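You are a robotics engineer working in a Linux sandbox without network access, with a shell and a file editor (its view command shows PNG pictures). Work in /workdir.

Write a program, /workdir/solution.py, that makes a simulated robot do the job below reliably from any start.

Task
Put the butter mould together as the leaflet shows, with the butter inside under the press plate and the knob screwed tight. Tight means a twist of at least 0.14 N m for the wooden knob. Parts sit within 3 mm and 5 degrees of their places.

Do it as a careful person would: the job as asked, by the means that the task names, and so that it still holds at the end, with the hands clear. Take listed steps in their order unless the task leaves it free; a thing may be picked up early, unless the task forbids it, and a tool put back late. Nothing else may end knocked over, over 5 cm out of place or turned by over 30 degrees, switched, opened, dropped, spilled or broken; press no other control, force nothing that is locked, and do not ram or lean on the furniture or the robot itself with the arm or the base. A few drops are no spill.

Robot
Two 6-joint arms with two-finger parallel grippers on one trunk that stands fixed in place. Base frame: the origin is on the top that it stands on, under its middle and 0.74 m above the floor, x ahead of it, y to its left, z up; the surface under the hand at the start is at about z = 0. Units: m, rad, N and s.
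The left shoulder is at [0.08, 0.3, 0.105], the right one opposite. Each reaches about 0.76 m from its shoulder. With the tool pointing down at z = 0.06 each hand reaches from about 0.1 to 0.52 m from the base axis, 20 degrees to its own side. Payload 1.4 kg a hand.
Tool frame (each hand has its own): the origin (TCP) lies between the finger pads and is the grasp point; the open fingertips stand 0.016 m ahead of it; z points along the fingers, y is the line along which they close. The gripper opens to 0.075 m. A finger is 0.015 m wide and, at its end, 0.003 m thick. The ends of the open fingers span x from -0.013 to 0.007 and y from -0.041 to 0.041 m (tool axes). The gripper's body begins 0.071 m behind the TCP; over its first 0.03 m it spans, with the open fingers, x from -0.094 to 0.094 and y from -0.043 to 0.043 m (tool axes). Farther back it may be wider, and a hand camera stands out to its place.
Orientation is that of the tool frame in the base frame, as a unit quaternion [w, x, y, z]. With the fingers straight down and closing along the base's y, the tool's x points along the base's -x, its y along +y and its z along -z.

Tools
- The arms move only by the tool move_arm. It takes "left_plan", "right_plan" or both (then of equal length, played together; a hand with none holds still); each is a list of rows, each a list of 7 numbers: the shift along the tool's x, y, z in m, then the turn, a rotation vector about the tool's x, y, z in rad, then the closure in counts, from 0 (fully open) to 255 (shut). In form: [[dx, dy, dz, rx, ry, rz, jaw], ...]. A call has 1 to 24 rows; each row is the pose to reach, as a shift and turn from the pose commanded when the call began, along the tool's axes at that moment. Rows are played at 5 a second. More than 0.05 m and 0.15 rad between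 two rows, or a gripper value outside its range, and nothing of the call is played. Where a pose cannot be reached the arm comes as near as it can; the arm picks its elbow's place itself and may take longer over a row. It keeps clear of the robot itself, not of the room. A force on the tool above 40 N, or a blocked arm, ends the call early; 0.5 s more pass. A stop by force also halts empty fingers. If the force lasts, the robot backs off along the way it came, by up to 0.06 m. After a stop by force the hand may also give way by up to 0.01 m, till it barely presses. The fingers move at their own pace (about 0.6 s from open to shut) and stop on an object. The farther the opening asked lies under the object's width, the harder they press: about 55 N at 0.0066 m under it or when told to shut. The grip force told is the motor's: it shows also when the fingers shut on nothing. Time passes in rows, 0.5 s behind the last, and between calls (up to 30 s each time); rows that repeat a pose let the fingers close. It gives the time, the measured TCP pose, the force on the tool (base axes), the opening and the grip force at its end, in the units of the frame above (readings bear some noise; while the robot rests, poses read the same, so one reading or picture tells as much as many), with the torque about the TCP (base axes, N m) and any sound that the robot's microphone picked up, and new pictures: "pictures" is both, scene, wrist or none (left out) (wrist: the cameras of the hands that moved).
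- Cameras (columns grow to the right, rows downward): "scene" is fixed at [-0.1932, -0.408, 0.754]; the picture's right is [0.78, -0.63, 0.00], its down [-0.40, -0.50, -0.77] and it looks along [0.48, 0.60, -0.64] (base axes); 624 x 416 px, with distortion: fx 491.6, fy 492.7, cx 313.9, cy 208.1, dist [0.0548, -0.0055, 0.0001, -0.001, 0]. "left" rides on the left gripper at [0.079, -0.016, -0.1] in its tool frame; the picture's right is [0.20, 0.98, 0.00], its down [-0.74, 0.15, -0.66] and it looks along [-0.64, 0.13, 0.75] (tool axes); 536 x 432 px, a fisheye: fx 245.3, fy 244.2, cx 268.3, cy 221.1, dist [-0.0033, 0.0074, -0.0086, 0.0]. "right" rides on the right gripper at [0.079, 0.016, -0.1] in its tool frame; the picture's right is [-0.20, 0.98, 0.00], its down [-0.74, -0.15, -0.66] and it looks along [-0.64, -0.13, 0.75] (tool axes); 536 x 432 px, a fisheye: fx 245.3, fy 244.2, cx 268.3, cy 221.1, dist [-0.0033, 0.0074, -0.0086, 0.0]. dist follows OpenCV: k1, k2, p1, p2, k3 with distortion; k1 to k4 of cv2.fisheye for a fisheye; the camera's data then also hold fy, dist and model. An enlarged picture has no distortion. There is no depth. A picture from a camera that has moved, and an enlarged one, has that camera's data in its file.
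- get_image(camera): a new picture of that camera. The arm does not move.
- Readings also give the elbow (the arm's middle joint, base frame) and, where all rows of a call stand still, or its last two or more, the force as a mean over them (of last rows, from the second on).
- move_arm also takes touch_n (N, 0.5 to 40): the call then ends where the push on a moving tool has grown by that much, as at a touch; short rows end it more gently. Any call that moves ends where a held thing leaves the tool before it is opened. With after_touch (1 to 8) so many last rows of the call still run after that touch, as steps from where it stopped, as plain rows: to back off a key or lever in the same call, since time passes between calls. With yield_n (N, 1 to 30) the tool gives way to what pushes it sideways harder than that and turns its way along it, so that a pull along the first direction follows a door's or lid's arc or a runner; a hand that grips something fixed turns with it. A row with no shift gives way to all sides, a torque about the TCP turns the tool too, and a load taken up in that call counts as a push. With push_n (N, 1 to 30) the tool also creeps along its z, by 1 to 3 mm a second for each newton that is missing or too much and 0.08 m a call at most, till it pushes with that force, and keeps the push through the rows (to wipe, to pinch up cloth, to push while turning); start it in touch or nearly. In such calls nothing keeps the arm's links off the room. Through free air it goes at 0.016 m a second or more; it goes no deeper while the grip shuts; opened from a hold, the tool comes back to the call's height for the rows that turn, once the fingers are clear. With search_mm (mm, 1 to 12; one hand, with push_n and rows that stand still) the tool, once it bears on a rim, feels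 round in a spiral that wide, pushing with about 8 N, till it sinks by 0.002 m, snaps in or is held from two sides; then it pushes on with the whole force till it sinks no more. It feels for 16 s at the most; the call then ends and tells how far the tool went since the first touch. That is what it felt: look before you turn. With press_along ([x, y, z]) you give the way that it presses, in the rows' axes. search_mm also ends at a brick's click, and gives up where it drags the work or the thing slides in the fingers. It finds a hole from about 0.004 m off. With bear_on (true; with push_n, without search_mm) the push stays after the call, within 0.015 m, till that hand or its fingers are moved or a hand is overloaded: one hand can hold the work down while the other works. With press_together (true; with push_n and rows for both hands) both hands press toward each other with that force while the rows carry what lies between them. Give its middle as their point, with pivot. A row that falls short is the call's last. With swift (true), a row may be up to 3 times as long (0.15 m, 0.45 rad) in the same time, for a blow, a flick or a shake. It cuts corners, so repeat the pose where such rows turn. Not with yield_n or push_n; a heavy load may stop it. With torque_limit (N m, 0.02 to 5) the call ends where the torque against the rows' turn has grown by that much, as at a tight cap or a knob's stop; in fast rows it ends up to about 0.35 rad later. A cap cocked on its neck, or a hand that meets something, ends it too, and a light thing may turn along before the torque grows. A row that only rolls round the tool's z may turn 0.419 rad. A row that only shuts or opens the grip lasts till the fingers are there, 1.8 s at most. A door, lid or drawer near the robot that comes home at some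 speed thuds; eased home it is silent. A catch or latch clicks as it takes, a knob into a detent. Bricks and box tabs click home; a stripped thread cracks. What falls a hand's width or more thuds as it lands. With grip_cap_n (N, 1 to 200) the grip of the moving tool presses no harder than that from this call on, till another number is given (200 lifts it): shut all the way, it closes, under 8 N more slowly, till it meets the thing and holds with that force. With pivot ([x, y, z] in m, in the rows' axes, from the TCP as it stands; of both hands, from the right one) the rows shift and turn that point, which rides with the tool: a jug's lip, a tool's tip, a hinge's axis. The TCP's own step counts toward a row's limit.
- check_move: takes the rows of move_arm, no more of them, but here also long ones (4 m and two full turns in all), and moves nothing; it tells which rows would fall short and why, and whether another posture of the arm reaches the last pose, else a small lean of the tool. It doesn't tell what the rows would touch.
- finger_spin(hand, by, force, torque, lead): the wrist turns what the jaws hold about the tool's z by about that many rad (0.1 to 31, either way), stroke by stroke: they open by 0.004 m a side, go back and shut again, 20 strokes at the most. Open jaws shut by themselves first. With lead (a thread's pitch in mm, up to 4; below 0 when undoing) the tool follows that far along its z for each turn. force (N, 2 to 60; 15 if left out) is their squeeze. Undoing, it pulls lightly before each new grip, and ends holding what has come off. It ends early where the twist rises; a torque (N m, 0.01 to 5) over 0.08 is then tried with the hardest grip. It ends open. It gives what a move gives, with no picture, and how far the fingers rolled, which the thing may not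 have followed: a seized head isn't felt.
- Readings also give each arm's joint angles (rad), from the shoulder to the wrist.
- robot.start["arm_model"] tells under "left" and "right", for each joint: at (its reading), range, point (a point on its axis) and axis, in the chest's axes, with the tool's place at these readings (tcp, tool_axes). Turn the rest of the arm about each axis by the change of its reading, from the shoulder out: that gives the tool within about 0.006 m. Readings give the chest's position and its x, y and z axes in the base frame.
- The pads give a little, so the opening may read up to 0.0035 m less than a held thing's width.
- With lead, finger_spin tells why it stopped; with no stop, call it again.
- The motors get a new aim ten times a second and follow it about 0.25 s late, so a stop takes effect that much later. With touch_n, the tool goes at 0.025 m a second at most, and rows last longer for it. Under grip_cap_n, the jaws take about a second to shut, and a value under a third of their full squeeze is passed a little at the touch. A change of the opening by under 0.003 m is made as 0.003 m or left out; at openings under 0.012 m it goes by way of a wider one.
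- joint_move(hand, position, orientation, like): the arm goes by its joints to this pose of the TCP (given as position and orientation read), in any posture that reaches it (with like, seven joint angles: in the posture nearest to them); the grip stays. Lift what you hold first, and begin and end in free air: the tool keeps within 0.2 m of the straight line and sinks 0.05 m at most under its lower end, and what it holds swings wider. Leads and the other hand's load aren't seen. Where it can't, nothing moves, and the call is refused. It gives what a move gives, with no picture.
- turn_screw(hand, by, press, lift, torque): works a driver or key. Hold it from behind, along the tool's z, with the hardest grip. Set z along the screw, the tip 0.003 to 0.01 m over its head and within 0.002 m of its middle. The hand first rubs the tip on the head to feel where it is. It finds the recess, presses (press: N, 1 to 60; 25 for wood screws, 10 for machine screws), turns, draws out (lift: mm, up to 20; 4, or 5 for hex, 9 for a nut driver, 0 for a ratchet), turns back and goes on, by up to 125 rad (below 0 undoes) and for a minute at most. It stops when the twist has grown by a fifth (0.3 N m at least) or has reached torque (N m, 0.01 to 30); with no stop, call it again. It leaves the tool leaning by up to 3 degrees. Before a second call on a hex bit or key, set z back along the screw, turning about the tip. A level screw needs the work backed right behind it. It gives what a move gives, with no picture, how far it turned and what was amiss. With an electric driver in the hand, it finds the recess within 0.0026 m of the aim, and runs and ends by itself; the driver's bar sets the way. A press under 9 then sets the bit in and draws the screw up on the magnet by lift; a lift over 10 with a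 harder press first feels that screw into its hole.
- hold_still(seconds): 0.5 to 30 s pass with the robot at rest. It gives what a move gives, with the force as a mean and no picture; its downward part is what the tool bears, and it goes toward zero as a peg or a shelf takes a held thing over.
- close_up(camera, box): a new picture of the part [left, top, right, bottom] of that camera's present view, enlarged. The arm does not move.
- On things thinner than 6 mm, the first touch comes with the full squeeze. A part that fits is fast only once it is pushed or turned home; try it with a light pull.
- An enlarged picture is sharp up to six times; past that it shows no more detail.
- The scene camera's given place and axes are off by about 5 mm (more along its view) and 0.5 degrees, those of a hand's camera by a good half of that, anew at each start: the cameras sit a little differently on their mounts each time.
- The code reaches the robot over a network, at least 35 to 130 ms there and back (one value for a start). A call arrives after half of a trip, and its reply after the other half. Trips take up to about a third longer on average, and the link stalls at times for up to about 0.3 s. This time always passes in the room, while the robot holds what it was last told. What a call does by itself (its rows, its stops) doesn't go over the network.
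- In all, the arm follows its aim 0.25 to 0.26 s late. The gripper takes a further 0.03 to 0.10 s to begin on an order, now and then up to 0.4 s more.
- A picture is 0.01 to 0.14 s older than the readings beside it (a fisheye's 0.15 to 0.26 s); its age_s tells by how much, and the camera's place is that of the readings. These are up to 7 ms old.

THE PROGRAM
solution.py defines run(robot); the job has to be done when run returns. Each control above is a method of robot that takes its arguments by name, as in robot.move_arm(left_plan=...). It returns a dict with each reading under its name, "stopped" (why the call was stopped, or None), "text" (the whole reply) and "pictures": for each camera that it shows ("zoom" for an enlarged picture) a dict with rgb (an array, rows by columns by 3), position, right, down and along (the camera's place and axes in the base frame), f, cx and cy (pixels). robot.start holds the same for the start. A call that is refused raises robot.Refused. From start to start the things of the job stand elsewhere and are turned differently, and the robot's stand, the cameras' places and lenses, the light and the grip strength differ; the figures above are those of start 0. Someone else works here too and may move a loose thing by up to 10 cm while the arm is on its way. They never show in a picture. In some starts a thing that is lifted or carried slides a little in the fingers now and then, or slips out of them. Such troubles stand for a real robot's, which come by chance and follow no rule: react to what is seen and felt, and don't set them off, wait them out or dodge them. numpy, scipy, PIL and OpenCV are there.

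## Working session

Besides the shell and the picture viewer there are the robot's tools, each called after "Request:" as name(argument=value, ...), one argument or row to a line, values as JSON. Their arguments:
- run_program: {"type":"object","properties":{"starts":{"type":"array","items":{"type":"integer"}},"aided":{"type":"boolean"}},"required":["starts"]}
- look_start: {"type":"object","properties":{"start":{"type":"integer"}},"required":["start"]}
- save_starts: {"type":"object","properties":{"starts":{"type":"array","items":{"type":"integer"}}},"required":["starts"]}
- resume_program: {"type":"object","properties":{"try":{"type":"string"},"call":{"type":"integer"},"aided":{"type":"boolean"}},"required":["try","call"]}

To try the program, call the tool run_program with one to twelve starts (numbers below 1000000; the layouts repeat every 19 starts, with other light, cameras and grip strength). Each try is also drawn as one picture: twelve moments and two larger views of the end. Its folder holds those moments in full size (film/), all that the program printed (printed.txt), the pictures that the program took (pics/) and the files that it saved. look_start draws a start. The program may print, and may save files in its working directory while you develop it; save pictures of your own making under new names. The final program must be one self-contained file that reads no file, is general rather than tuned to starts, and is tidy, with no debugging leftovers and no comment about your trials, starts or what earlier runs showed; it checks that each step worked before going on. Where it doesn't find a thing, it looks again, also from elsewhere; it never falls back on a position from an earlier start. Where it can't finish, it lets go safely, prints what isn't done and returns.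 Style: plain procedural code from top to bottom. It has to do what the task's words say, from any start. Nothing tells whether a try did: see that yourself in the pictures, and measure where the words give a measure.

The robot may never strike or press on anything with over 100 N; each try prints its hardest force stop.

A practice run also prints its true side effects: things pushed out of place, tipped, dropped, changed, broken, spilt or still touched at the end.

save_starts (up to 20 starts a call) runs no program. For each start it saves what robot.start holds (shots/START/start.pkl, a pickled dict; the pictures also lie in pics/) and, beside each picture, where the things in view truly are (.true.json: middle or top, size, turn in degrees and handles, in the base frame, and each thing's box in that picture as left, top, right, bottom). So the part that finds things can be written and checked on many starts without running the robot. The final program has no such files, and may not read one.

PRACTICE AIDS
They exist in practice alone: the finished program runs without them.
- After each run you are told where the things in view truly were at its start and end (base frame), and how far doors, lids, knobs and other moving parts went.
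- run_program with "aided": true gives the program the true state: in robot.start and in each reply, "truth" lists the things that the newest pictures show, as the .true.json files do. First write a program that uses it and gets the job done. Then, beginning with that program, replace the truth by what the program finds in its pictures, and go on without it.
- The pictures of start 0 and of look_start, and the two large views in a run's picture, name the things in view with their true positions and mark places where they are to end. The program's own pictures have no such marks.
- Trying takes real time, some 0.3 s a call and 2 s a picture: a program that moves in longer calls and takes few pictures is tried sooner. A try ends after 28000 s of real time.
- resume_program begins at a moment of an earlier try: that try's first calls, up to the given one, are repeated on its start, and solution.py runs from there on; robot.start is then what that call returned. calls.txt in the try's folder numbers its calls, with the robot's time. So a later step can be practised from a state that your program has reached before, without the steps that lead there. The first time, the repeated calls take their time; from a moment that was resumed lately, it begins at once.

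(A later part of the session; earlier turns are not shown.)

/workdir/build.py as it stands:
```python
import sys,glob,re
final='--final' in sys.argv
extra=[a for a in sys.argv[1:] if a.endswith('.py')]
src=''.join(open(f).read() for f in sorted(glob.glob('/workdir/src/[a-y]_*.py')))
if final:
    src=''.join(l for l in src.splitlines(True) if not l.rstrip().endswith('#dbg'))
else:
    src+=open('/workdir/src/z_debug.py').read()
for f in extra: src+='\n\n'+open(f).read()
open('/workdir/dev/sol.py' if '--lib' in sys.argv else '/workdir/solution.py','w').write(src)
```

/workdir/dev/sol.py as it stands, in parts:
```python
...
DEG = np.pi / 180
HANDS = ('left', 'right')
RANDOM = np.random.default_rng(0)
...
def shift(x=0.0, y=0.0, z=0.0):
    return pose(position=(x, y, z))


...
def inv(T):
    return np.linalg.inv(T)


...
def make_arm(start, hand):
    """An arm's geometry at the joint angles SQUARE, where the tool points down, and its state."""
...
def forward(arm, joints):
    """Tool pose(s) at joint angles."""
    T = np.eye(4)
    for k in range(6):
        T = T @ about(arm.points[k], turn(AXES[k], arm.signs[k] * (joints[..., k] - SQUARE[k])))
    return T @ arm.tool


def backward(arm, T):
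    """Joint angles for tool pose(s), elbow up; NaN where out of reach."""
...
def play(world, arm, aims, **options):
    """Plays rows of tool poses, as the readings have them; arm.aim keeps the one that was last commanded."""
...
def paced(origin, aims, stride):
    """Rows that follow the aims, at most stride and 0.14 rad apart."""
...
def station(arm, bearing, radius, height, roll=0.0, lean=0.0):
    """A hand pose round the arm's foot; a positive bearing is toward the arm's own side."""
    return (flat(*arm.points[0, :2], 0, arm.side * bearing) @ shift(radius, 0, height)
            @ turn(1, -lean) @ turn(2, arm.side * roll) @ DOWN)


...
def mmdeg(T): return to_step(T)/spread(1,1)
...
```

```bash
cd /workdir; cat > dev/x_fric.py <<'E'
@logged
def run(robot):
    world = SimpleNamespace(robot=robot, arms=[make_arm(robot.start, hand) for hand in HANDS], things=[])
    arm=world.arms[1];log=[]
    def go(Q,tag):
        r=play(world,arm,paced(arm.aim,forward(arm,np.array(Q)),.03)[:-1] if tag=='far' else forward(arm,np.array(Q)))
        log.append((tag,np.array(Q),arm.joints.copy(),r['right_wrist_force'],r['right_ft_torque'],r['clock']));return r
    q=backward(arm,station(arm,-.3,.3,.16,.3,.1))
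    r=go([q],'far');print(r['text'])
    go([q,q,q],'hold');go([q]*10,'hold')
    s=np.array([1,-1,1,-1,1,1])*DEG
    for sign in (1,-1):
      for k in range(12):
        q=q+sign*.25*s;go([q],'step')
    for sign in (1,-1,1):
        q=q+sign*3*s;go([q],'big');go([q]*8,'hold')
    for sign in (-1,1,-1):
        Q=q+sign*3*s*np.linspace(0,1,13)[1:,None];q=Q[-1];go(Q,'slow');go([q]*8,'hold')
    for k in range(10):
        q=q+RANDOM.normal(size=6)*1.2*DEG;go([q,q],'rand')
    for k in range(10):
        q=q+RANDOM.normal(size=6)*.3*DEG;go([q,q],'rand')
    pickle.dump((arm,log),open('fric.pkl','wb'))
E
python3 build.py dev/x_fric.py
```

```text
(no output)
```

Request:
run_program(
  starts=[9,5],
  aided=true,
)

```text
start 9: the program ran to its end; ended at 68 s after 59 calls; force stops 0; side effects: none; picture: runs/020_start9/film.png
truly, at the start (base frame, m): mould base middle [0.324, 0.031, 0.011], turned 82.0 degrees; mould side middle [0.217, 0.332, 0.045], turned 72.0 degrees; mould end middle [0.486, 0.261, 0.04], turned -90.0 degrees; mould clamp middle [0.256, -0.185, 0.02], turned -37.0 degrees; mould side middle [0.274, 0.313, 0.045], turned 72.0 degrees; mould end middle [0.485, 0.201, 0.04], turned -90.0 degrees; mould clamp middle [0.455, -0.034, 0.02], turned -174.0 degrees; butter block middle [0.418, -0.208, 0.029], turned -103.0 degrees; press plate middle [0.298, -0.361, 0.016], turned -12.0 degrees; wooden knob middle [0.413, -0.392, 0.019], turned 143.0 degrees; butter dish middle [0.418, -0.208, 0.005], turned -103.0 degrees; end holder middle [0.486, 0.231, 0.012], turned -90.0 degrees; side holder middle [0.245, 0.322, 0.012], turned -108.0 degrees; leaflet middle [0.623, -0.07, 0.133], turned -95.0 degrees; scrubbing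 brush middle [0.71, 0.473, 0.042], turned -96.0 degrees
truly, at the end (base frame, m): mould base middle [0.324, 0.031, 0.011], turned 82.0 degrees; mould side middle [0.217, 0.332, 0.045], turned 72.0 degrees; mould end middle [0.486, 0.261, 0.04], turned -90.0 degrees; mould clamp middle [0.256, -0.185, 0.02], turned -37.0 degrees; mould side middle [0.274, 0.313, 0.045], turned 72.0 degrees; mould end middle [0.485, 0.201, 0.04], turned -90.0 degrees; mould clamp middle [0.455, -0.034, 0.02], turned -174.0 degrees; butter block middle [0.418, -0.208, 0.029], turned -103.0 degrees; press plate middle [0.298, -0.361, 0.016], turned -12.0 degrees; wooden knob middle [0.413, -0.392, 0.019], turned 143.0 degrees; butter dish middle [0.418, -0.208, 0.005], turned -103.0 degrees; end holder middle [0.486, 0.231, 0.012], turned -90.0 degrees; side holder middle [0.245, 0.322, 0.012], turned -108.0 degrees; leaflet middle [0.623, -0.07, 0.133], turned -95.0 degrees; scrubbing brush middle [0.71, 0.473, 0.042], turned -96.0 degrees

start 5: the program ran to its end; ended at 71 s after 59 calls; force stops 0; side effects: none; picture: runs/020_start5/film.png
truly, at the start (base frame, m): mould base middle [0.277, 0.307, 0.011], turned -157.0 degrees; mould side middle [0.193, 0.583, 0.045], turned 116.0 degrees; mould end middle [0.402, 0.558, 0.04], turned -55.0 degrees; mould clamp middle [0.164, 0.116, 0.02], turned 78.0 degrees; mould side middle [0.247, 0.609, 0.045], turned 116.0 degrees; mould end middle [0.436, 0.509, 0.04], turned -55.0 degrees; mould clamp middle [0.315, 0.109, 0.02], turned 128.0 degrees; butter block middle [0.45, 0.036, 0.029], turned -91.0 degrees; press plate middle [0.139, -0.089, 0.016], turned 15.0 degrees; wooden knob middle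 [0.324, -0.098, 0.019], turned 43.0 degrees; leaflet middle [0.639, 0.325, 0.133], turned -93.0 degrees; end holder middle [0.419, 0.534, 0.012], turned -55.0 degrees; butter dish middle [0.45, 0.036, 0.005], turned -91.0 degrees; side holder middle [0.22, 0.596, 0.012], turned -64.0 degrees
truly, at the end (base frame, m): mould base middle [0.277, 0.307, 0.011], turned -157.0 degrees; mould side middle [0.193, 0.583, 0.045], turned 116.0 degrees; mould end middle [0.402, 0.558, 0.04], turned -55.0 degrees; mould clamp middle [0.164, 0.116, 0.02], turned 78.0 degrees; mould side middle [0.247, 0.609, 0.045], turned 116.0 degrees; mould end middle [0.436, 0.509, 0.04], turned -55.0 degrees; mould clamp middle [0.315, 0.109, 0.02], turned 128.0 degrees; butter block middle [0.45, 0.036, 0.029], turned -91.0 degrees; press plate middle [0.139, -0.089, 0.016], turned 15.0 degrees; wooden knob middle [0.324, -0.098, 0.019], turned 43.0 degrees; leaflet middle [0.639, 0.325, 0.133], turned -93.0 degrees; end holder middle [0.419, 0.534, 0.012], turned -55.0 degrees; butter dish middle [0.45, 0.036, 0.005], turned -91.0 degrees; side holder middle [0.22, 0.596, 0.012], turned -64.0 degrees
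```

```bash
cd /workdir/dev; cat ../runs/020_start9/full.txt; cat > t_fric.py <<'E'
import pickle,numpy as np,sys
np.set_printoptions(precision=2,suppress=True,linewidth=200,floatmode='fixed')
for s in sys.argv[1:]:
    arm,log=pickle.load(open(f'/workdir/runs/020_start{s}/fric.pkl','rb'));p=log[0][1][-1]
    for tag,Q,q,f,t,c in log:
        print(tag.ljust(5),np.degrees(Q[-1]-p),np.degrees(q-Q[-1]),np.array(f));p=Q[-1]
E
python3 t_fric.py 9
```

```text
clock: 1.4
left_position: [0.3971, 0.2963, 0.1097]
left_orientation: [-0.009, 0.0, 1.0, -0.002]
left_wrist_force: [0.0, -0.3, 0.5]
left_ft_torque: [0.0, 0.0, -0.03]
left_width: 0.0749
left_finger_force: 0.2
left_joint angles: [0.007, 0.445, 0.0, 1.342, 1.374, 1.567, 0.009]
left_elbow: [0.1938, 0.2989, 0.343]
right_position: [0.3452, -0.2108, 0.1606]
right_orientation: [0.045, -0.001, 0.999, 0.016]
right_wrist_force: [1.3, 0.4, 0.3]
right_ft_torque: [0.01, -0.02, 0.02]
right_width: 0.0749
right_finger_force: 0.1
right_joint angles: [0.262, 0.187, 0.0, 1.468, 1.393, 1.564, 0.26]
right_elbow: [0.1271, -0.2822, 0.3641]
right joints allow a turn about the tool's z of: [1.745, -2.443]
chest position: [-0.0001, -0.0001, 0.1051]
chest axes: [[1.0, 0.0, 0.0], [0.0, 1.0, 0.0], [0.0, 0.0, 1.0]]
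far   [0.00 0.00 0.00 0.00 0.00 0.00] [ 0.07  0.03 -0.15  0.38 -0.22 -0.04] [1.30 0.40 0.30]
hold  [0.00 0.00 0.00 0.00 0.00 0.00] [ 0.07  0.06 -0.08  0.26 -0.33 -0.15] [ 0.60 -0.40  0.80]
hold  [0.00 0.00 0.00 0.00 0.00 0.00] [ 0.13  0.07 -0.09  0.30 -0.21  0.03] [ 1.40 -0.20  0.60]
step  [ 0.25 -0.25  0.25 -0.25  0.25  0.25] [-0.12  0.32 -0.34  0.55 -0.46 -0.22] [ 0.50 -0.60  0.80]
step  [ 0.25 -0.25  0.25 -0.25  0.25  0.25] [ 0.13  0.40 -0.26  0.44 -0.03 -0.24] [1.50 0.40 0.10]
step  [ 0.25 -0.25  0.25 -0.25  0.25  0.25] [-0.14  0.31 -0.21  0.48 -0.32 -0.16] [ 1.30 -0.40  0.50]
step  [ 0.25 -0.25  0.25 -0.25  0.25  0.25] [-0.07  0.08  0.11  0.16 -0.16 -0.23] [1.00 0.40 0.60]
step  [ 0.25 -0.25  0.25 -0.25  0.25  0.25] [-0.19  0.28 -0.01  0.40 -0.54 -0.34] [0.60 0.00 0.20]
step  [ 0.25 -0.25  0.25 -0.25  0.25  0.25] [-0.09  0.18  0.09  0.17 -0.38 -0.49] [ 0.60 -0.10  0.70]
step  [ 0.25 -0.25  0.25 -0.25  0.25  0.25] [-0.34  0.43 -0.16  0.42 -0.63 -0.74] [0.80 0.40 0.70]
step  [ 0.25 -0.25  0.25 -0.25  0.25  0.25] [-0.07  0.18  0.09  0.20 -0.42 -0.17] [ 0.30  0.00 -0.20]
step  [ 0.25 -0.25  0.25 -0.25  0.25  0.25] [-0.04 -0.03  0.18 -0.01 -0.22 -0.18] [1.40 0.00 0.40]
step  [ 0.25 -0.25  0.25 -0.25  0.25  0.25] [-0.30  0.19 -0.01  0.21 -0.47 -0.44] [0.10 0.00 0.30]
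step  [ 0.25 -0.25  0.25 -0.25  0.25  0.25] [-0.31  0.06  0.15  0.20 -0.24 -0.25] [2.20 1.70 0.70]
step  [ 0.25 -0.25  0.25 -0.25  0.25  0.25] [-0.27  0.40 -0.26  0.46 -0.30 -0.23] [1.00 0.60 1.30]
step  [-0.25  0.25 -0.25  0.25 -0.25 -0.25] [-0.04  0.06  0.16  0.12 -0.06  0.01] [ 0.60  1.20 -0.70]
step  [-0.25  0.25 -0.25  0.25 -0.25 -0.25] [ 0.07 -0.17  0.17  0.06  0.06  0.13] [-2.20  0.20 -0.60]
step  [-0.25  0.25 -0.25  0.25 -0.25 -0.25] [ 0.26 -0.33  0.34 -0.13  0.16  0.32] [ 0.00  0.00 -0.40]
step  [-0.25  0.25 -0.25  0.25 -0.25 -0.25] [ 0.36 -0.47  0.49 -0.39  0.39  0.43] [ 0.20 -0.80  0.20]
step  [-0.25  0.25 -0.25  0.25 -0.25 -0.25] [ 0.37 -0.15  0.13 -0.09  0.32  0.24] [-2.80 -0.50 -1.50]
step  [-0.25  0.25 -0.25  0.25 -0.25 -0.25] [ 0.15 -0.48  0.48 -0.53  0.44  0.25] [-0.70 -0.60 -0.30]
step  [-0.25  0.25 -0.25  0.25 -0.25 -0.25] [ 0.04 -0.23  0.13 -0.08  0.25  0.41] [ 0.70 -0.10 -0.20]
step  [-0.25  0.25 -0.25  0.25 -0.25 -0.25] [ 0.24 -0.38  0.36 -0.08  0.37  0.17] [-2.00 -0.30 -1.40]
step  [-0.25  0.25 -0.25  0.25 -0.25 -0.25] [ 0.26 -0.65  0.56 -0.37  0.27  0.31] [-0.50 -0.20 -0.60]
step  [-0.25  0.25 -0.25  0.25 -0.25 -0.25] [ 0.22 -0.10 -0.07  0.01  0.33  0.40] [0.80 0.20 0.00]
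step  [-0.25  0.25 -0.25  0.25 -0.25 -0.25] [ 0.40 -0.24  0.06 -0.12  0.54  0.58] [ 0.00 -0.30 -1.10]
step  [-0.25  0.25 -0.25  0.25 -0.25 -0.25] [ 0.04 -0.50  0.38 -0.35  0.12  0.38] [1.60 1.70 1.10]
big   [ 3.00 -3.00  3.00 -3.00  3.00  3.00] [-0.09  0.05  0.21  0.10 -0.31  0.07] [1.30 0.60 0.80]
hold  [0.00 0.00 0.00 0.00 0.00 0.00] [-0.07  0.08  0.24  0.14 -0.34  0.09] [ 0.00 -0.30  0.30]
big   [-3.00  3.00 -3.00  3.00 -3.00 -3.00] [ 0.20 -0.44  0.60 -0.38  0.17  0.20] [-0.80  0.40 -1.00]
hold  [0.00 0.00 0.00 0.00 0.00 0.00] [ 0.28 -0.53  0.66 -0.54  0.35  0.26] [-0.10  0.10 -0.60]
big   [ 3.00 -3.00  3.00 -3.00  3.00  3.00] [-0.01  0.25  0.00  0.21 -0.35 -0.08] [ 2.70 -0.10  0.80]
hold  [0.00 0.00 0.00 0.00 0.00 0.00] [-0.02  0.20  0.08  0.18 -0.35 -0.09] [0.60 0.50 0.20]
slow  [-3.00  3.00 -3.00  3.00 -3.00 -3.00] [ 0.22 -0.19  0.26 -0.31  0.55  0.42] [-0.50 -0.10 -0.90]
hold  [0.00 0.00 0.00 0.00 0.00 0.00] [ 0.21 -0.17  0.20 -0.28  0.55  0.42] [-0.20 -0.40 -0.60]
slow  [ 3.00 -3.00  3.00 -3.00  3.00  3.00] [-0.33  0.13  0.02  0.23 -0.24 -0.30] [2.00 1.40 1.10]
hold  [0.00 0.00 0.00 0.00 0.00 0.00] [-0.16  0.20 -0.04  0.36 -0.15 -0.13] [ 0.80 -1.30  0.30]
slow  [-3.00  3.00 -3.00  3.00 -3.00 -3.00] [ 0.29 -0.18  0.16 -0.25  0.43  0.27] [-0.10 -0.10 -0.10]
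hold  [0.00 0.00 0.00 0.00 0.00 0.00] [ 0.29 -0.16  0.10 -0.22  0.43  0.27] [-1.00  0.20 -1.60]
rand  [ 0.15 -0.16  0.77  0.13 -0.64  0.43] [ 0.15  0.12 -0.54  0.03  0.31 -0.12] [-0.40 -0.30 -1.70]
rand  [ 1.56  1.14 -0.84 -1.52 -0.75  0.05] [-0.17 -0.45  0.32  0.21  0.15 -0.02] [-0.80 -0.60  0.40]
rand  [-2.79 -0.26 -1.50 -0.88 -0.65 -0.38] [0.17 0.03 0.10 0.16 0.35 0.16] [-0.30  0.30  0.00]
rand  [ 0.49  1.25 -0.15  1.64 -0.80  0.42] [-0.14 -0.47  0.29 -0.41  0.09 -0.17] [-0.30  0.40 -0.50]
rand  [ 1.08  0.11 -0.89 -1.11 -0.55  0.26] [-0.12 -0.17  0.27  0.15  0.16 -0.07] [-1.20 -0.30  0.00]
rand  [-1.21 -0.25 -0.19  0.65  0.26  0.43] [ 0.18  0.25  0.21 -0.13 -0.09 -0.16] [-0.30 -0.50  0.10]
rand  [-0.78 -0.16  0.94  1.79 -1.51  1.82] [ 0.08  0.39 -0.29 -0.03  0.11 -0.11] [-1.40 -0.20 -0.80]
rand  [ 1.62  0.94  0.32 -0.38  1.75  2.35] [-0.08 -0.27 -0.30  0.14 -0.18 -0.17] [-0.50  0.10 -0.20]
rand  [ 2.16  1.58  0.43 -1.45 -0.01  0.79] [-0.18 -0.12 -0.26  0.36 -0.18 -0.31] [-0.30  0.40  0.90]
rand  [-1.55  0.47  0.52  0.84 -1.42 -0.79] [ 0.23 -0.26  0.22 -0.27  0.21  0.02] [-0.30 -0.70 -0.50]
rand  [-0.13 -0.35  0.52 -0.15  0.10 -0.08] [ 0.18  0.04  0.04 -0.15  0.15  0.02] [ 0.70  0.00 -0.20]
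rand  [ 0.48  0.40  0.19 -0.66  0.02  0.21] [-0.11 -0.40  0.15  0.11  0.06 -0.11] [-0.60 -0.60  0.50]
rand  [ 0.30 -0.19  0.55 -0.40 -0.20  0.28] [-0.15 -0.09 -0.36  0.43  0.23 -0.24] [ 0.20 -0.70  0.30]
rand  [ 0.01  0.60  0.06 -0.19 -0.11 -0.33] [-0.09 -0.32  0.32  0.17  0.13  0.03] [-1.90 -0.60 -2.20]
rand  [-0.38  0.19  0.17  0.39 -0.23  0.51] [-0.09 -0.23  0.17 -0.11  0.10 -0.31] [-0.40 -0.20 -1.30]
rand  [-0.09  0.47 -0.13 -0.22  0.07  0.31] [-0.02 -0.18  0.30 -0.07  0.03 -0.19] [-0.10  1.00 -0.20]
rand  [ 0.05 -0.18 -0.40 -0.42  0.15  0.30] [-0.05  0.09 -0.10  0.32 -0.12 -0.33] [-0.10  0.50 -0.80]
rand  [-0.05 -0.32  0.26 -0.38 -0.21  0.19] [-0.00  0.47 -0.26  0.39  0.03 -0.16] [ 0.00  0.00 -0.10]
rand  [-0.68  0.12 -0.17  0.03 -0.02  0.06] [ 0.05  0.03  0.33 -0.18  0.08 -0.02] [-0.80  0.00 -0.60]
rand  [ 0.21 -0.23  0.43  0.22  0.25  0.35] [ 0.07  0.27  0.12  0.08 -0.17 -0.16] [-1.80 -0.60 -0.40]
```

```bash
cd /workdir; cat > dev/x_fric.py <<'E'
@logged
def run(robot):
    world = SimpleNamespace(robot=robot, arms=[make_arm(robot.start, hand) for hand in HANDS], things=[])
    log=[]
    for arm in world.arms[1:]:
      T0=station(arm,-.3,.33,.16,.3,.1);q=backward(arm,T0)
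      play(world,arm,paced(arm.aim,forward(arm,q[None]),.03))
      for mode,d in [('lead',0),('lead',.15),('lead',.25),('lead',.35),('back',.3),('back',.45),('dith',.8),('dith2',.8)]:
        for k in range(14):
          T=shift(*RANDOM.normal(size=3)*(.002,.002,.005))@T0
          q=backward(arm,T);q0=arm.joints.copy()
          Q=np.linspace(q0,q,5)[1:];lead=d*DEG*np.tanh((q-q0)/(.1*DEG))
          if mode=='lead': Q=np.r_[Q,Q[-1:]]+lead
          if mode=='back': Q=np.r_[Q+lead,Q[-1:]+lead,Q[-1:]]
          if mode=='dith': Q=np.r_[Q,q+np.outer([(-1)**i*d*DEG*(1-i/10) for i in range(11)],[1,1,-1,1,1,1])]
          if mode=='dith2': Q=np.r_[Q,q+np.outer([(-1)**(i//2)*d*DEG*(1-i/18) for i in range(18)]+[0],[1,1,-1,1,1,1])]
          r=play(world,arm,forward(arm,Q))
          log.append((mode,d,q-q0,arm.joints-q,(forward(arm,arm.joints)-T)[:3,3]))
    pickle.dump(log,open('fric.pkl','wb'))
E
python3 build.py dev/x_fric.py; cat > dev/t_fric.py <<'E'
import pickle,numpy as np,sys,itertools,glob
np.set_printoptions(precision=2,suppress=True,linewidth=200,floatmode='fixed')
for f in sorted(glob.glob(f'/workdir/runs/{sys.argv[1]}_start*/fric.pkl')):
    print(f)
    for k,g in itertools.groupby(pickle.load(open(f,'rb')),lambda r:r[:2]):
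        g=list(g);s,e,x=(np.array([r[i] for r in g]) for i in (2,3,4))
        print(str(k).ljust(16),'lag',np.degrees((e*np.sign(s)).mean(0)),'sd',np.degrees(e.std(0)),'mean',x.mean(0)*1e3,'sd',x.std(0)*1e3)
E
```

```text
(no output)
```

Request:
run_program(
  starts=[9,5],
  aided=true,
)

```text
start 9: the program ran to its end; ended at 262 s after 113 calls; force stops 0; side effects: none; picture: runs/021_start9/film.png
truly, at the start (base frame, m): mould base middle [0.324, 0.031, 0.011], turned 82.0 degrees; mould side middle [0.217, 0.332, 0.045], turned 72.0 degrees; mould end middle [0.486, 0.261, 0.04], turned -90.0 degrees; mould clamp middle [0.256, -0.185, 0.02], turned -37.0 degrees; mould side middle [0.274, 0.313, 0.045], turned 72.0 degrees; mould end middle [0.485, 0.201, 0.04], turned -90.0 degrees; mould clamp middle [0.455, -0.034, 0.02], turned -174.0 degrees; butter block middle [0.418, -0.208, 0.029], turned -103.0 degrees; press plate middle [0.298, -0.361, 0.016], turned -12.0 degrees; wooden knob middle [0.413, -0.392, 0.019], turned 143.0 degrees; butter dish middle [0.418, -0.208, 0.005], turned -103.0 degrees; end holder middle [0.486, 0.231, 0.012], turned -90.0 degrees; side holder middle [0.245, 0.322, 0.012], turned -108.0 degrees; leaflet middle [0.623, -0.07, 0.133], turned -95.0 degrees; scrubbing brush middle [0.71, 0.473, 0.042], turned -96.0 degrees
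truly, at the end (base frame, m): mould base middle [0.324, 0.031, 0.011], turned 82.0 degrees; mould side middle [0.217, 0.332, 0.045], turned 72.0 degrees; mould end middle [0.486, 0.261, 0.04], turned -90.0 degrees; mould clamp middle [0.256, -0.185, 0.02], turned -37.0 degrees; mould side middle [0.274, 0.313, 0.045], turned 72.0 degrees; mould end middle [0.485, 0.201, 0.04], turned -90.0 degrees; mould clamp middle [0.455, -0.034, 0.02], turned -174.0 degrees; butter block middle [0.418, -0.208, 0.029], turned -103.0 degrees; press plate middle [0.298, -0.361, 0.016], turned -12.0 degrees; wooden knob middle [0.413, -0.392, 0.019], turned 143.0 degrees; end holder middle [0.486, 0.231, 0.012], turned -90.0 degrees; butter dish middle [0.418, -0.208, 0.005], turned -103.0 degrees; side holder middle [0.245, 0.322, 0.012], turned -108.0 degrees; leaflet middle [0.623, -0.07, 0.133], turned -95.0 degrees; scrubbing brush middle [0.71, 0.473, 0.042], turned -96.0 degrees

start 5: the program ran to its end; ended at 269 s after 113 calls; force stops 0; side effects: none; picture: runs/021_start5/film.png
truly, at the start (base frame, m): mould base middle [0.277, 0.307, 0.011], turned -157.0 degrees; mould side middle [0.193, 0.583, 0.045], turned 116.0 degrees; mould end middle [0.402, 0.558, 0.04], turned -55.0 degrees; mould clamp middle [0.164, 0.116, 0.02], turned 78.0 degrees; mould side middle [0.247, 0.609, 0.045], turned 116.0 degrees; mould end middle [0.436, 0.509, 0.04], turned -55.0 degrees; mould clamp middle [0.315, 0.109, 0.02], turned 128.0 degrees; butter block middle [0.45, 0.036, 0.029], turned -91.0 degrees; press plate middle [0.139, -0.089, 0.016], turned 15.0 degrees; wooden knob middle [0.324, -0.098, 0.019], turned 43.0 degrees; leaflet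 middle [0.639, 0.325, 0.133], turned -93.0 degrees; end holder middle [0.419, 0.534, 0.012], turned -55.0 degrees; butter dish middle [0.45, 0.036, 0.005], turned -91.0 degrees; side holder middle [0.22, 0.596, 0.012], turned -64.0 degrees
truly, at the end (base frame, m): mould base middle [0.277, 0.307, 0.011], turned -157.0 degrees; mould side middle [0.193, 0.583, 0.045], turned 116.0 degrees; mould end middle [0.402, 0.558, 0.04], turned -55.0 degrees; mould clamp middle [0.164, 0.116, 0.02], turned 78.0 degrees; mould side middle [0.247, 0.609, 0.045], turned 116.0 degrees; mould end middle [0.436, 0.509, 0.04], turned -55.0 degrees; mould clamp middle [0.315, 0.109, 0.02], turned 128.0 degrees; butter block middle [0.45, 0.036, 0.029], turned -91.0 degrees; press plate middle [0.139, -0.089, 0.016], turned 15.0 degrees; wooden knob middle [0.324, -0.098, 0.019], turned 43.0 degrees; leaflet middle [0.639, 0.325, 0.133], turned -93.0 degrees; end holder middle [0.419, 0.534, 0.012], turned -55.0 degrees; butter dish middle [0.45, 0.036, 0.005], turned -91.0 degrees; side holder middle [0.22, 0.596, 0.012], turned -64.0 degrees
```

```bash
cd /workdir; python3 dev/t_fric.py 021
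```

```text
/workdir/runs/021_start5/fric.pkl
('lead', 0)      lag [-0.04 -0.33 -0.23 -0.23 -0.17 -0.13] sd [0.08 0.37 0.31 0.29 0.06 0.14] mean [ 0.23  0.42 -0.14] sd [0.76 0.53 1.21]
('lead', 0.15)   lag [ 0.03 -0.14 -0.01 -0.09 -0.12 -0.02] sd [0.12 0.18 0.17 0.15 0.15 0.18] mean [-0.47  0.00 -0.36] sd [0.45 0.57 0.68]
('lead', 0.25)   lag [ 0.13 -0.08 -0.02 -0.02 -0.10  0.08] sd [0.16 0.21 0.21 0.17 0.05 0.12] mean [-0.27  0.31 -0.02] sd [0.46 0.97 0.44]
('lead', 0.35)   lag [0.17 0.08 0.28 0.15 0.04 0.10] sd [0.20 0.22 0.43 0.26 0.14 0.16] mean [-0.20  0.03  0.23] sd [0.80 1.04 0.90]
('back', 0.3)    lag [ 0.01 -0.03  0.00 -0.04 -0.04 -0.00] sd [0.08 0.11 0.13 0.15 0.06 0.09] mean [-0.22 -0.07  0.30] sd [0.55 0.39 0.62]
('back', 0.45)   lag [ 0.07  0.04  0.10  0.01 -0.05  0.07] sd [0.09 0.10 0.20 0.13 0.09 0.16] mean [-0.40 -0.06 -0.23] sd [0.55 0.65 0.61]
('dith', 0.8)    lag [ 0.02 -0.05 -0.01 -0.06 -0.13 -0.04] sd [0.06 0.12 0.16 0.15 0.09 0.07] mean [-0.06 -0.22 -0.25] sd [0.33 0.29 0.40]
('dith2', 0.8)   lag [ 0.02 -0.04 -0.02 -0.04 -0.06 -0.00] sd [0.08 0.09 0.14 0.16 0.11 0.08] mean [-0.31 -0.10 -0.20] sd [0.35 0.29 0.45]
/workdir/runs/021_start9/fric.pkl
('lead', 0)      lag [-0.04 -0.29 -0.23 -0.27 -0.05 -0.09] sd [0.07 0.33 0.35 0.36 0.04 0.10] mean [ 0.08  0.12 -0.23] sd [0.80 0.53 1.30]
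('lead', 0.15)   lag [-0.00 -0.09  0.06 -0.06 -0.04 -0.06] sd [0.10 0.12 0.18 0.19 0.07 0.12] mean [-0.42 -0.03 -0.49] sd [0.66 0.55 1.10]
('lead', 0.25)   lag [ 0.10 -0.08 -0.02 -0.09  0.05  0.03] sd [0.13 0.15 0.24 0.20 0.13 0.10] mean [-0.20  0.42 -0.52] sd [0.56 0.75 0.58]
('lead', 0.35)   lag [ 0.19 -0.03  0.07  0.01  0.04  0.12] sd [0.22 0.13 0.29 0.23 0.10 0.16] mean [-0.10  0.50 -0.16] sd [0.56 1.16 0.88]
('back', 0.3)    lag [ 0.01 -0.06  0.03 -0.11 -0.03  0.06] sd [0.09 0.11 0.19 0.16 0.11 0.14] mean [-0.70  0.01 -0.39] sd [0.80 0.52 0.60]
('back', 0.45)   lag [ 0.10  0.03  0.14 -0.04  0.01  0.06] sd [0.12 0.13 0.19 0.12 0.11 0.10] mean [-0.44 -0.11 -0.51] sd [0.78 0.77 0.69]
('dith', 0.8)    lag [-0.01 -0.09 -0.12 -0.02 -0.00 -0.03] sd [0.08 0.13 0.16 0.11 0.10 0.11] mean [-0.64 -0.38 -0.62] sd [0.29 0.33 0.46]
('dith2', 0.8)   lag [-0.01  0.07  0.04 -0.04 -0.04 -0.03] sd [0.07 0.10 0.16 0.13 0.08 0.11] mean [-0.29 -0.10 -0.35] sd [0.39 0.28 0.36]
```

```bash
cd /workdir; cat > dev/t_disc.py <<'E'
import pickle,glob,sys
from sol import *
np.set_printoptions(precision=1,floatmode='fixed',sign=' ')
ref=None
for f in sorted(glob.glob(f'/workdir/runs/019_start{sys.argv[1]}/k*_work.pkl')):
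    view,kind,mshape,mpose,place,truth=pickle.load(open(f,'rb'))
    if kind!=sys.argv[2]: continue
    if ref is None: ref=mpose
    hand=view['screens'][0][1];off=inv(mpose@place)@view['screens'][1][1]
    G=mpose@place;G0=ref@place
    print(f[-13:-9],view['arm'].hand[0],'off',mmdeg(off),'place moved',mmdeg(inv(G0)@G),'joints',np.degrees(view['joints']))
E
cd dev; python3 t_disc.py 9 clamp; python3 t_disc.py 9 knob
```

```text
k035 r off [-6.1 -1.1 48.1 -1.9 -5.4 -0.1] place moved [-0.0  0.0  0.0  0.0  0.0 -0.0] joints [ 45.8  15.0  82.3  74.2  97.8  56.0]
k036 r off [-4.4  0.5 43.3 -0.1 -7.2 -0.2] place moved [ 0.1 -0.1  0.2  0.0  0.0 -0.1] joints [ 45.9  12.6  86.4  70.0  98.2  56.1]
k037 r off [ 1.0  0.3 -1.8  0.4 -0.4  0.2] place moved [-0.1 -0.7 -0.2 -0.0  0.1 -0.2] joints [ 41.7  17.4  90.9  64.1  92.0  52.2]
k041 r off [-4.7 -2.0 51.0 -1.4 -7.2  1.1] place moved [ 1.1  0.9  0.1  0.1 -0.3 -1.0] joints [  69.8   42.9   45.6   76.5  134.6   75.3]
k042 r off [-4.2  0.4 36.8 -1.0 -7.3  0.4] place moved [ 1.1  0.2  1.0  0.3 -0.3 -0.9] joints [  69.8   42.0   50.1   72.8  134.6   76.2]
k043 r off [-4.4  1.3 43.7  0.4 -7.1 -0.2] place moved [ 1.8  0.2  0.8  0.2 -0.4 -0.8] joints [  69.6   41.3   49.9   72.8  134.3   76.7]
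k044 r off [ 3.7  4.3  5.1  1.2 -0.8 -0.7] place moved [-0.1 -0.6  0.9  0.5 -0.1 -0.3] joints [  66.1   40.9   56.8   64.9  126.8   74.0]
k045 r off [ 2.8  4.8 49.9  2.8 -0.6 -0.6] place moved [ 1.7 -0.1  0.3  0.2 -0.3 -0.7] joints [  66.0   42.8   43.5   75.4  126.7   74.2]
k046 r off [-2.2 -3.0 35.9 -1.1 -6.2  0.5] place moved [ 0.2  1.3  0.7  0.1 -0.3 -0.9] joints [  69.2   42.2   49.6   73.3  133.4   75.5]
k047 r off [-3.7  1.2 44.2  0.3 -7.0 -0.4] place moved [-0.3  0.8  0.8  0.2 -0.3 -0.6] joints [  69.8   42.0   48.5   74.1  134.3   76.9]
k048 r off [ 3.0  5.0  5.9  1.4 -1.1 -0.3] place moved [ 0.4 -0.4  0.3  0.3 -0.3 -0.4] joints [  66.4   41.2   56.7   64.9  127.6   73.8]
k049 r off [ 4.0  5.2 50.7  2.4 -1.7 -0.2] place moved [ 0.5  0.6  0.2  0.2 -0.3 -0.5] joints [  66.6   43.0   43.4   75.3  128.1   73.8]
k050 r off [-2.8 -1.8 37.1 -1.0 -6.4  0.6] place moved [-0.7  1.3  0.4  0.1 -0.2 -0.8] joints [  69.5   42.6   48.9   73.9  133.9   75.8]
k051 r off [-4.1  1.5 42.1  0.1 -7.1 -0.4] place moved [-0.4  0.9  0.9  0.2 -0.3 -0.5] joints [  70.0   42.6   48.0   74.5  134.7   77.2]
k052 r off [ 2.7  4.2  5.8  1.3 -0.9 -0.5] place moved [-0.6  0.1  0.2  0.3 -0.3 -0.3] joints [  66.5   41.4   56.2   65.6  127.6   74.1]
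k053 r off [ 2.0  3.8 47.7  1.9 -1.0 -0.3] place moved [ 0.9  0.5  0.2  0.2 -0.2 -0.6] joints [  66.5   43.7   42.5   76.4  127.6   74.1]
k054 r off [-2.7 -0.7 37.4 -0.8 -6.7  0.2] place moved [ 0.1  1.2  0.9  0.4 -0.3 -0.8] joints [  69.6   42.5   49.0   73.7  134.3   76.3]
k055 r off [-4.8 -0.7 40.5 -0.2 -7.0  0.3] place moved [-0.1  1.1  0.8  0.2 -0.3 -0.7] joints [  69.9   41.9   49.5   73.6  134.5   76.5]
k056 r off [ 2.7  3.9  5.8  1.2 -0.9 -0.8] place moved [-0.6  0.1  0.5  0.3 -0.3 -0.3] joints [  66.5   41.7   55.5   66.2  127.6   74.5]
k057 r off [ 1.8  5.5 52.8  2.8 -0.8 -0.5] place moved [ 1.0  0.6  0.1  0.2 -0.2 -0.6] joints [  66.5   43.8   41.3   77.0  127.4   74.4]
k058 r off [-3.1 -1.8 36.5 -0.8 -6.7  0.0] place moved [ 0.3  0.9  0.4  0.2 -0.3 -0.7] joints [  69.6   42.4   49.6   73.6  134.5   76.3]
k059 r off [-3.5 -0.3 42.5 -0.0 -6.9 -0.2] place moved [-0.1  0.8  0.4  0.2 -0.3 -0.7] joints [  69.8   42.3   48.4   74.5  134.7   77.0]
k060 r off [ 2.8  5.4  6.3  1.0 -1.4 -0.2] place moved [-0.1 -0.2  0.2  0.3 -0.3 -0.4] joints [  66.7   41.9   55.5   65.8  128.1   73.9]
k061 r off [ 3.4  6.1 49.0  2.1 -1.4 -0.2] place moved [ 0.4  0.6  0.1  0.1 -0.2 -0.5] joints [  66.7   44.2   41.7   76.4  128.4   74.0]
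k062 r off [-3.9 -1.5 35.5 -1.5 -6.6  0.5] place moved [-0.0  0.8  1.0  0.2 -0.3 -0.7] joints [  69.9   43.3   48.1   74.7  134.9   76.2]
k063 r off [-4.2 -0.7 41.9  0.2 -7.0 -0.0] place moved [ 0.3  1.5  0.7  0.1 -0.3 -0.8] joints [  70.0   42.2   48.9   74.1  135.1   77.0]
k064 r off [ 2.9  7.6  5.9  1.1 -1.1 -0.8] place moved [-0.4 -0.3  0.7  0.5 -0.3 -0.1] joints [  66.8   42.4   54.7   66.2  128.3   74.4]
k065 r off [ 2.5  7.2 48.6  2.3 -1.2 -0.4] place moved [ 0.5  0.8  0.4  0.2 -0.3 -0.4] joints [  66.9   44.3   41.5   76.5  128.5   74.3]
k066 r off [-3.2 -1.9 38.2 -1.0 -6.6  0.3] place moved [ 0.1  1.2  0.9  0.2 -0.3 -0.6] joints [  69.8   42.7   48.8   74.1  134.9   76.1]
k067 r off [-2.4  0.6 43.4  0.2 -7.2 -0.7] place moved [-1.1  1.9  1.0  0.5 -0.3 -0.1] joints [  70.1   41.9   49.2   73.5  135.4   76.9]
k068 r off [ 0.9  0.1  1.8  0.7 -0.9  0.2] place moved [-0.7  0.7  0.1 -0.0 -0.2 -0.3] joints [  66.9   40.9   58.1   64.6  128.3   73.5]
k089 r off [ 2.0 -1.3 26.2  0.9 -0.0 -0.2] place moved [ 0.0  0.0  0.0  0.0 -0.0  0.0] joints [  59.8   25.0   69.7   79.1   93.3 -109.6]
k090 r off [-1.8 -1.0 18.4  0.1  0.2  0.4] place moved [ 1.1  1.2 -0.2 -0.1 -0.1 -0.2] joints [  59.6   25.9   69.9   78.3   92.6 -110.2]
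k091 r off [-0.5  2.0 11.2  0.3  0.5 -0.1] place moved [ 0.5  0.4 -0.5  0.4 -0.3 -0.1] joints [  59.5   25.5   72.5   75.7   93.0 -109.9]
k092 r off [-2.1  3.0 16.0  0.5  0.2 -0.0] place moved [ 1.1  0.9 -0.2  0.1 -0.1 -0.2] joints [  59.4   26.3   70.2   77.4   93.0 -109.9]
k093 r off [-0.4  1.2 15.2  0.1 -0.2 -0.0] place moved [ 1.1  1.0  0.3  0.1 -0.0 -0.2] joints [  59.4   26.3   70.1   78.0   93.0 -109.9]
k094 r off [ 1.9  0.2 10.4  0.8 -0.0 -0.1] place moved [ 0.7  1.4 -0.4 -0.5 -0.0 -0.2] joints [  59.3   25.3   72.8   75.9   93.0 -110.1]
k095 r off [ 2.1  0.6 20.4  0.8 -0.1  0.1] place moved [ 2.0  1.8 -0.1 -0.3  0.2 -0.3] joints [  59.0   25.3   70.5   78.1   93.0 -110.3]
k096 r off [ 1.9 -0.3 17.2  0.2  0.1 -0.0] place moved [ 1.4  1.9  0.1 -0.4 -0.1 -0.3] joints [  59.0   25.9   70.1   78.4   92.5 -110.3]
k097 r off [-0.2  4.3 11.4  0.2  0.5 -0.2] place moved [-0.0  0.3 -0.6 -0.0 -0.2 -0.0] joints [  59.1   26.2   71.3   76.4   92.6 -110.2]
k098 r off [-3.1  6.2 19.0  0.8  0.5 -0.2] place moved [ 0.0  1.4  0.2 -0.4 -0.1 -0.0] joints [  59.1   27.5   67.5   78.8   92.6 -110.3]
k099 r off [ 1.8  1.3 12.0 -0.2 -0.3 -0.2] place moved [-0.3  0.8  0.1 -0.4 -0.2  0.0] joints [  59.2   26.8   70.0   78.2   92.6 -110.2]
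k100 r off [-0.5  1.5 17.5 -0.1  0.1  0.3] place moved [ 0.4  0.9  0.3 -0.3 -0.1 -0.1] joints [  59.1   26.8   68.7   79.1   92.3 -110.6]
k101 r off [ 1.9 -0.9  7.3 -0.4  0.5 -0.1] place moved [ 0.3  0.4 -0.2  0.4 -0.3 -0.1] joints [  59.3   25.1   73.7   75.4   92.5 -109.9]
```

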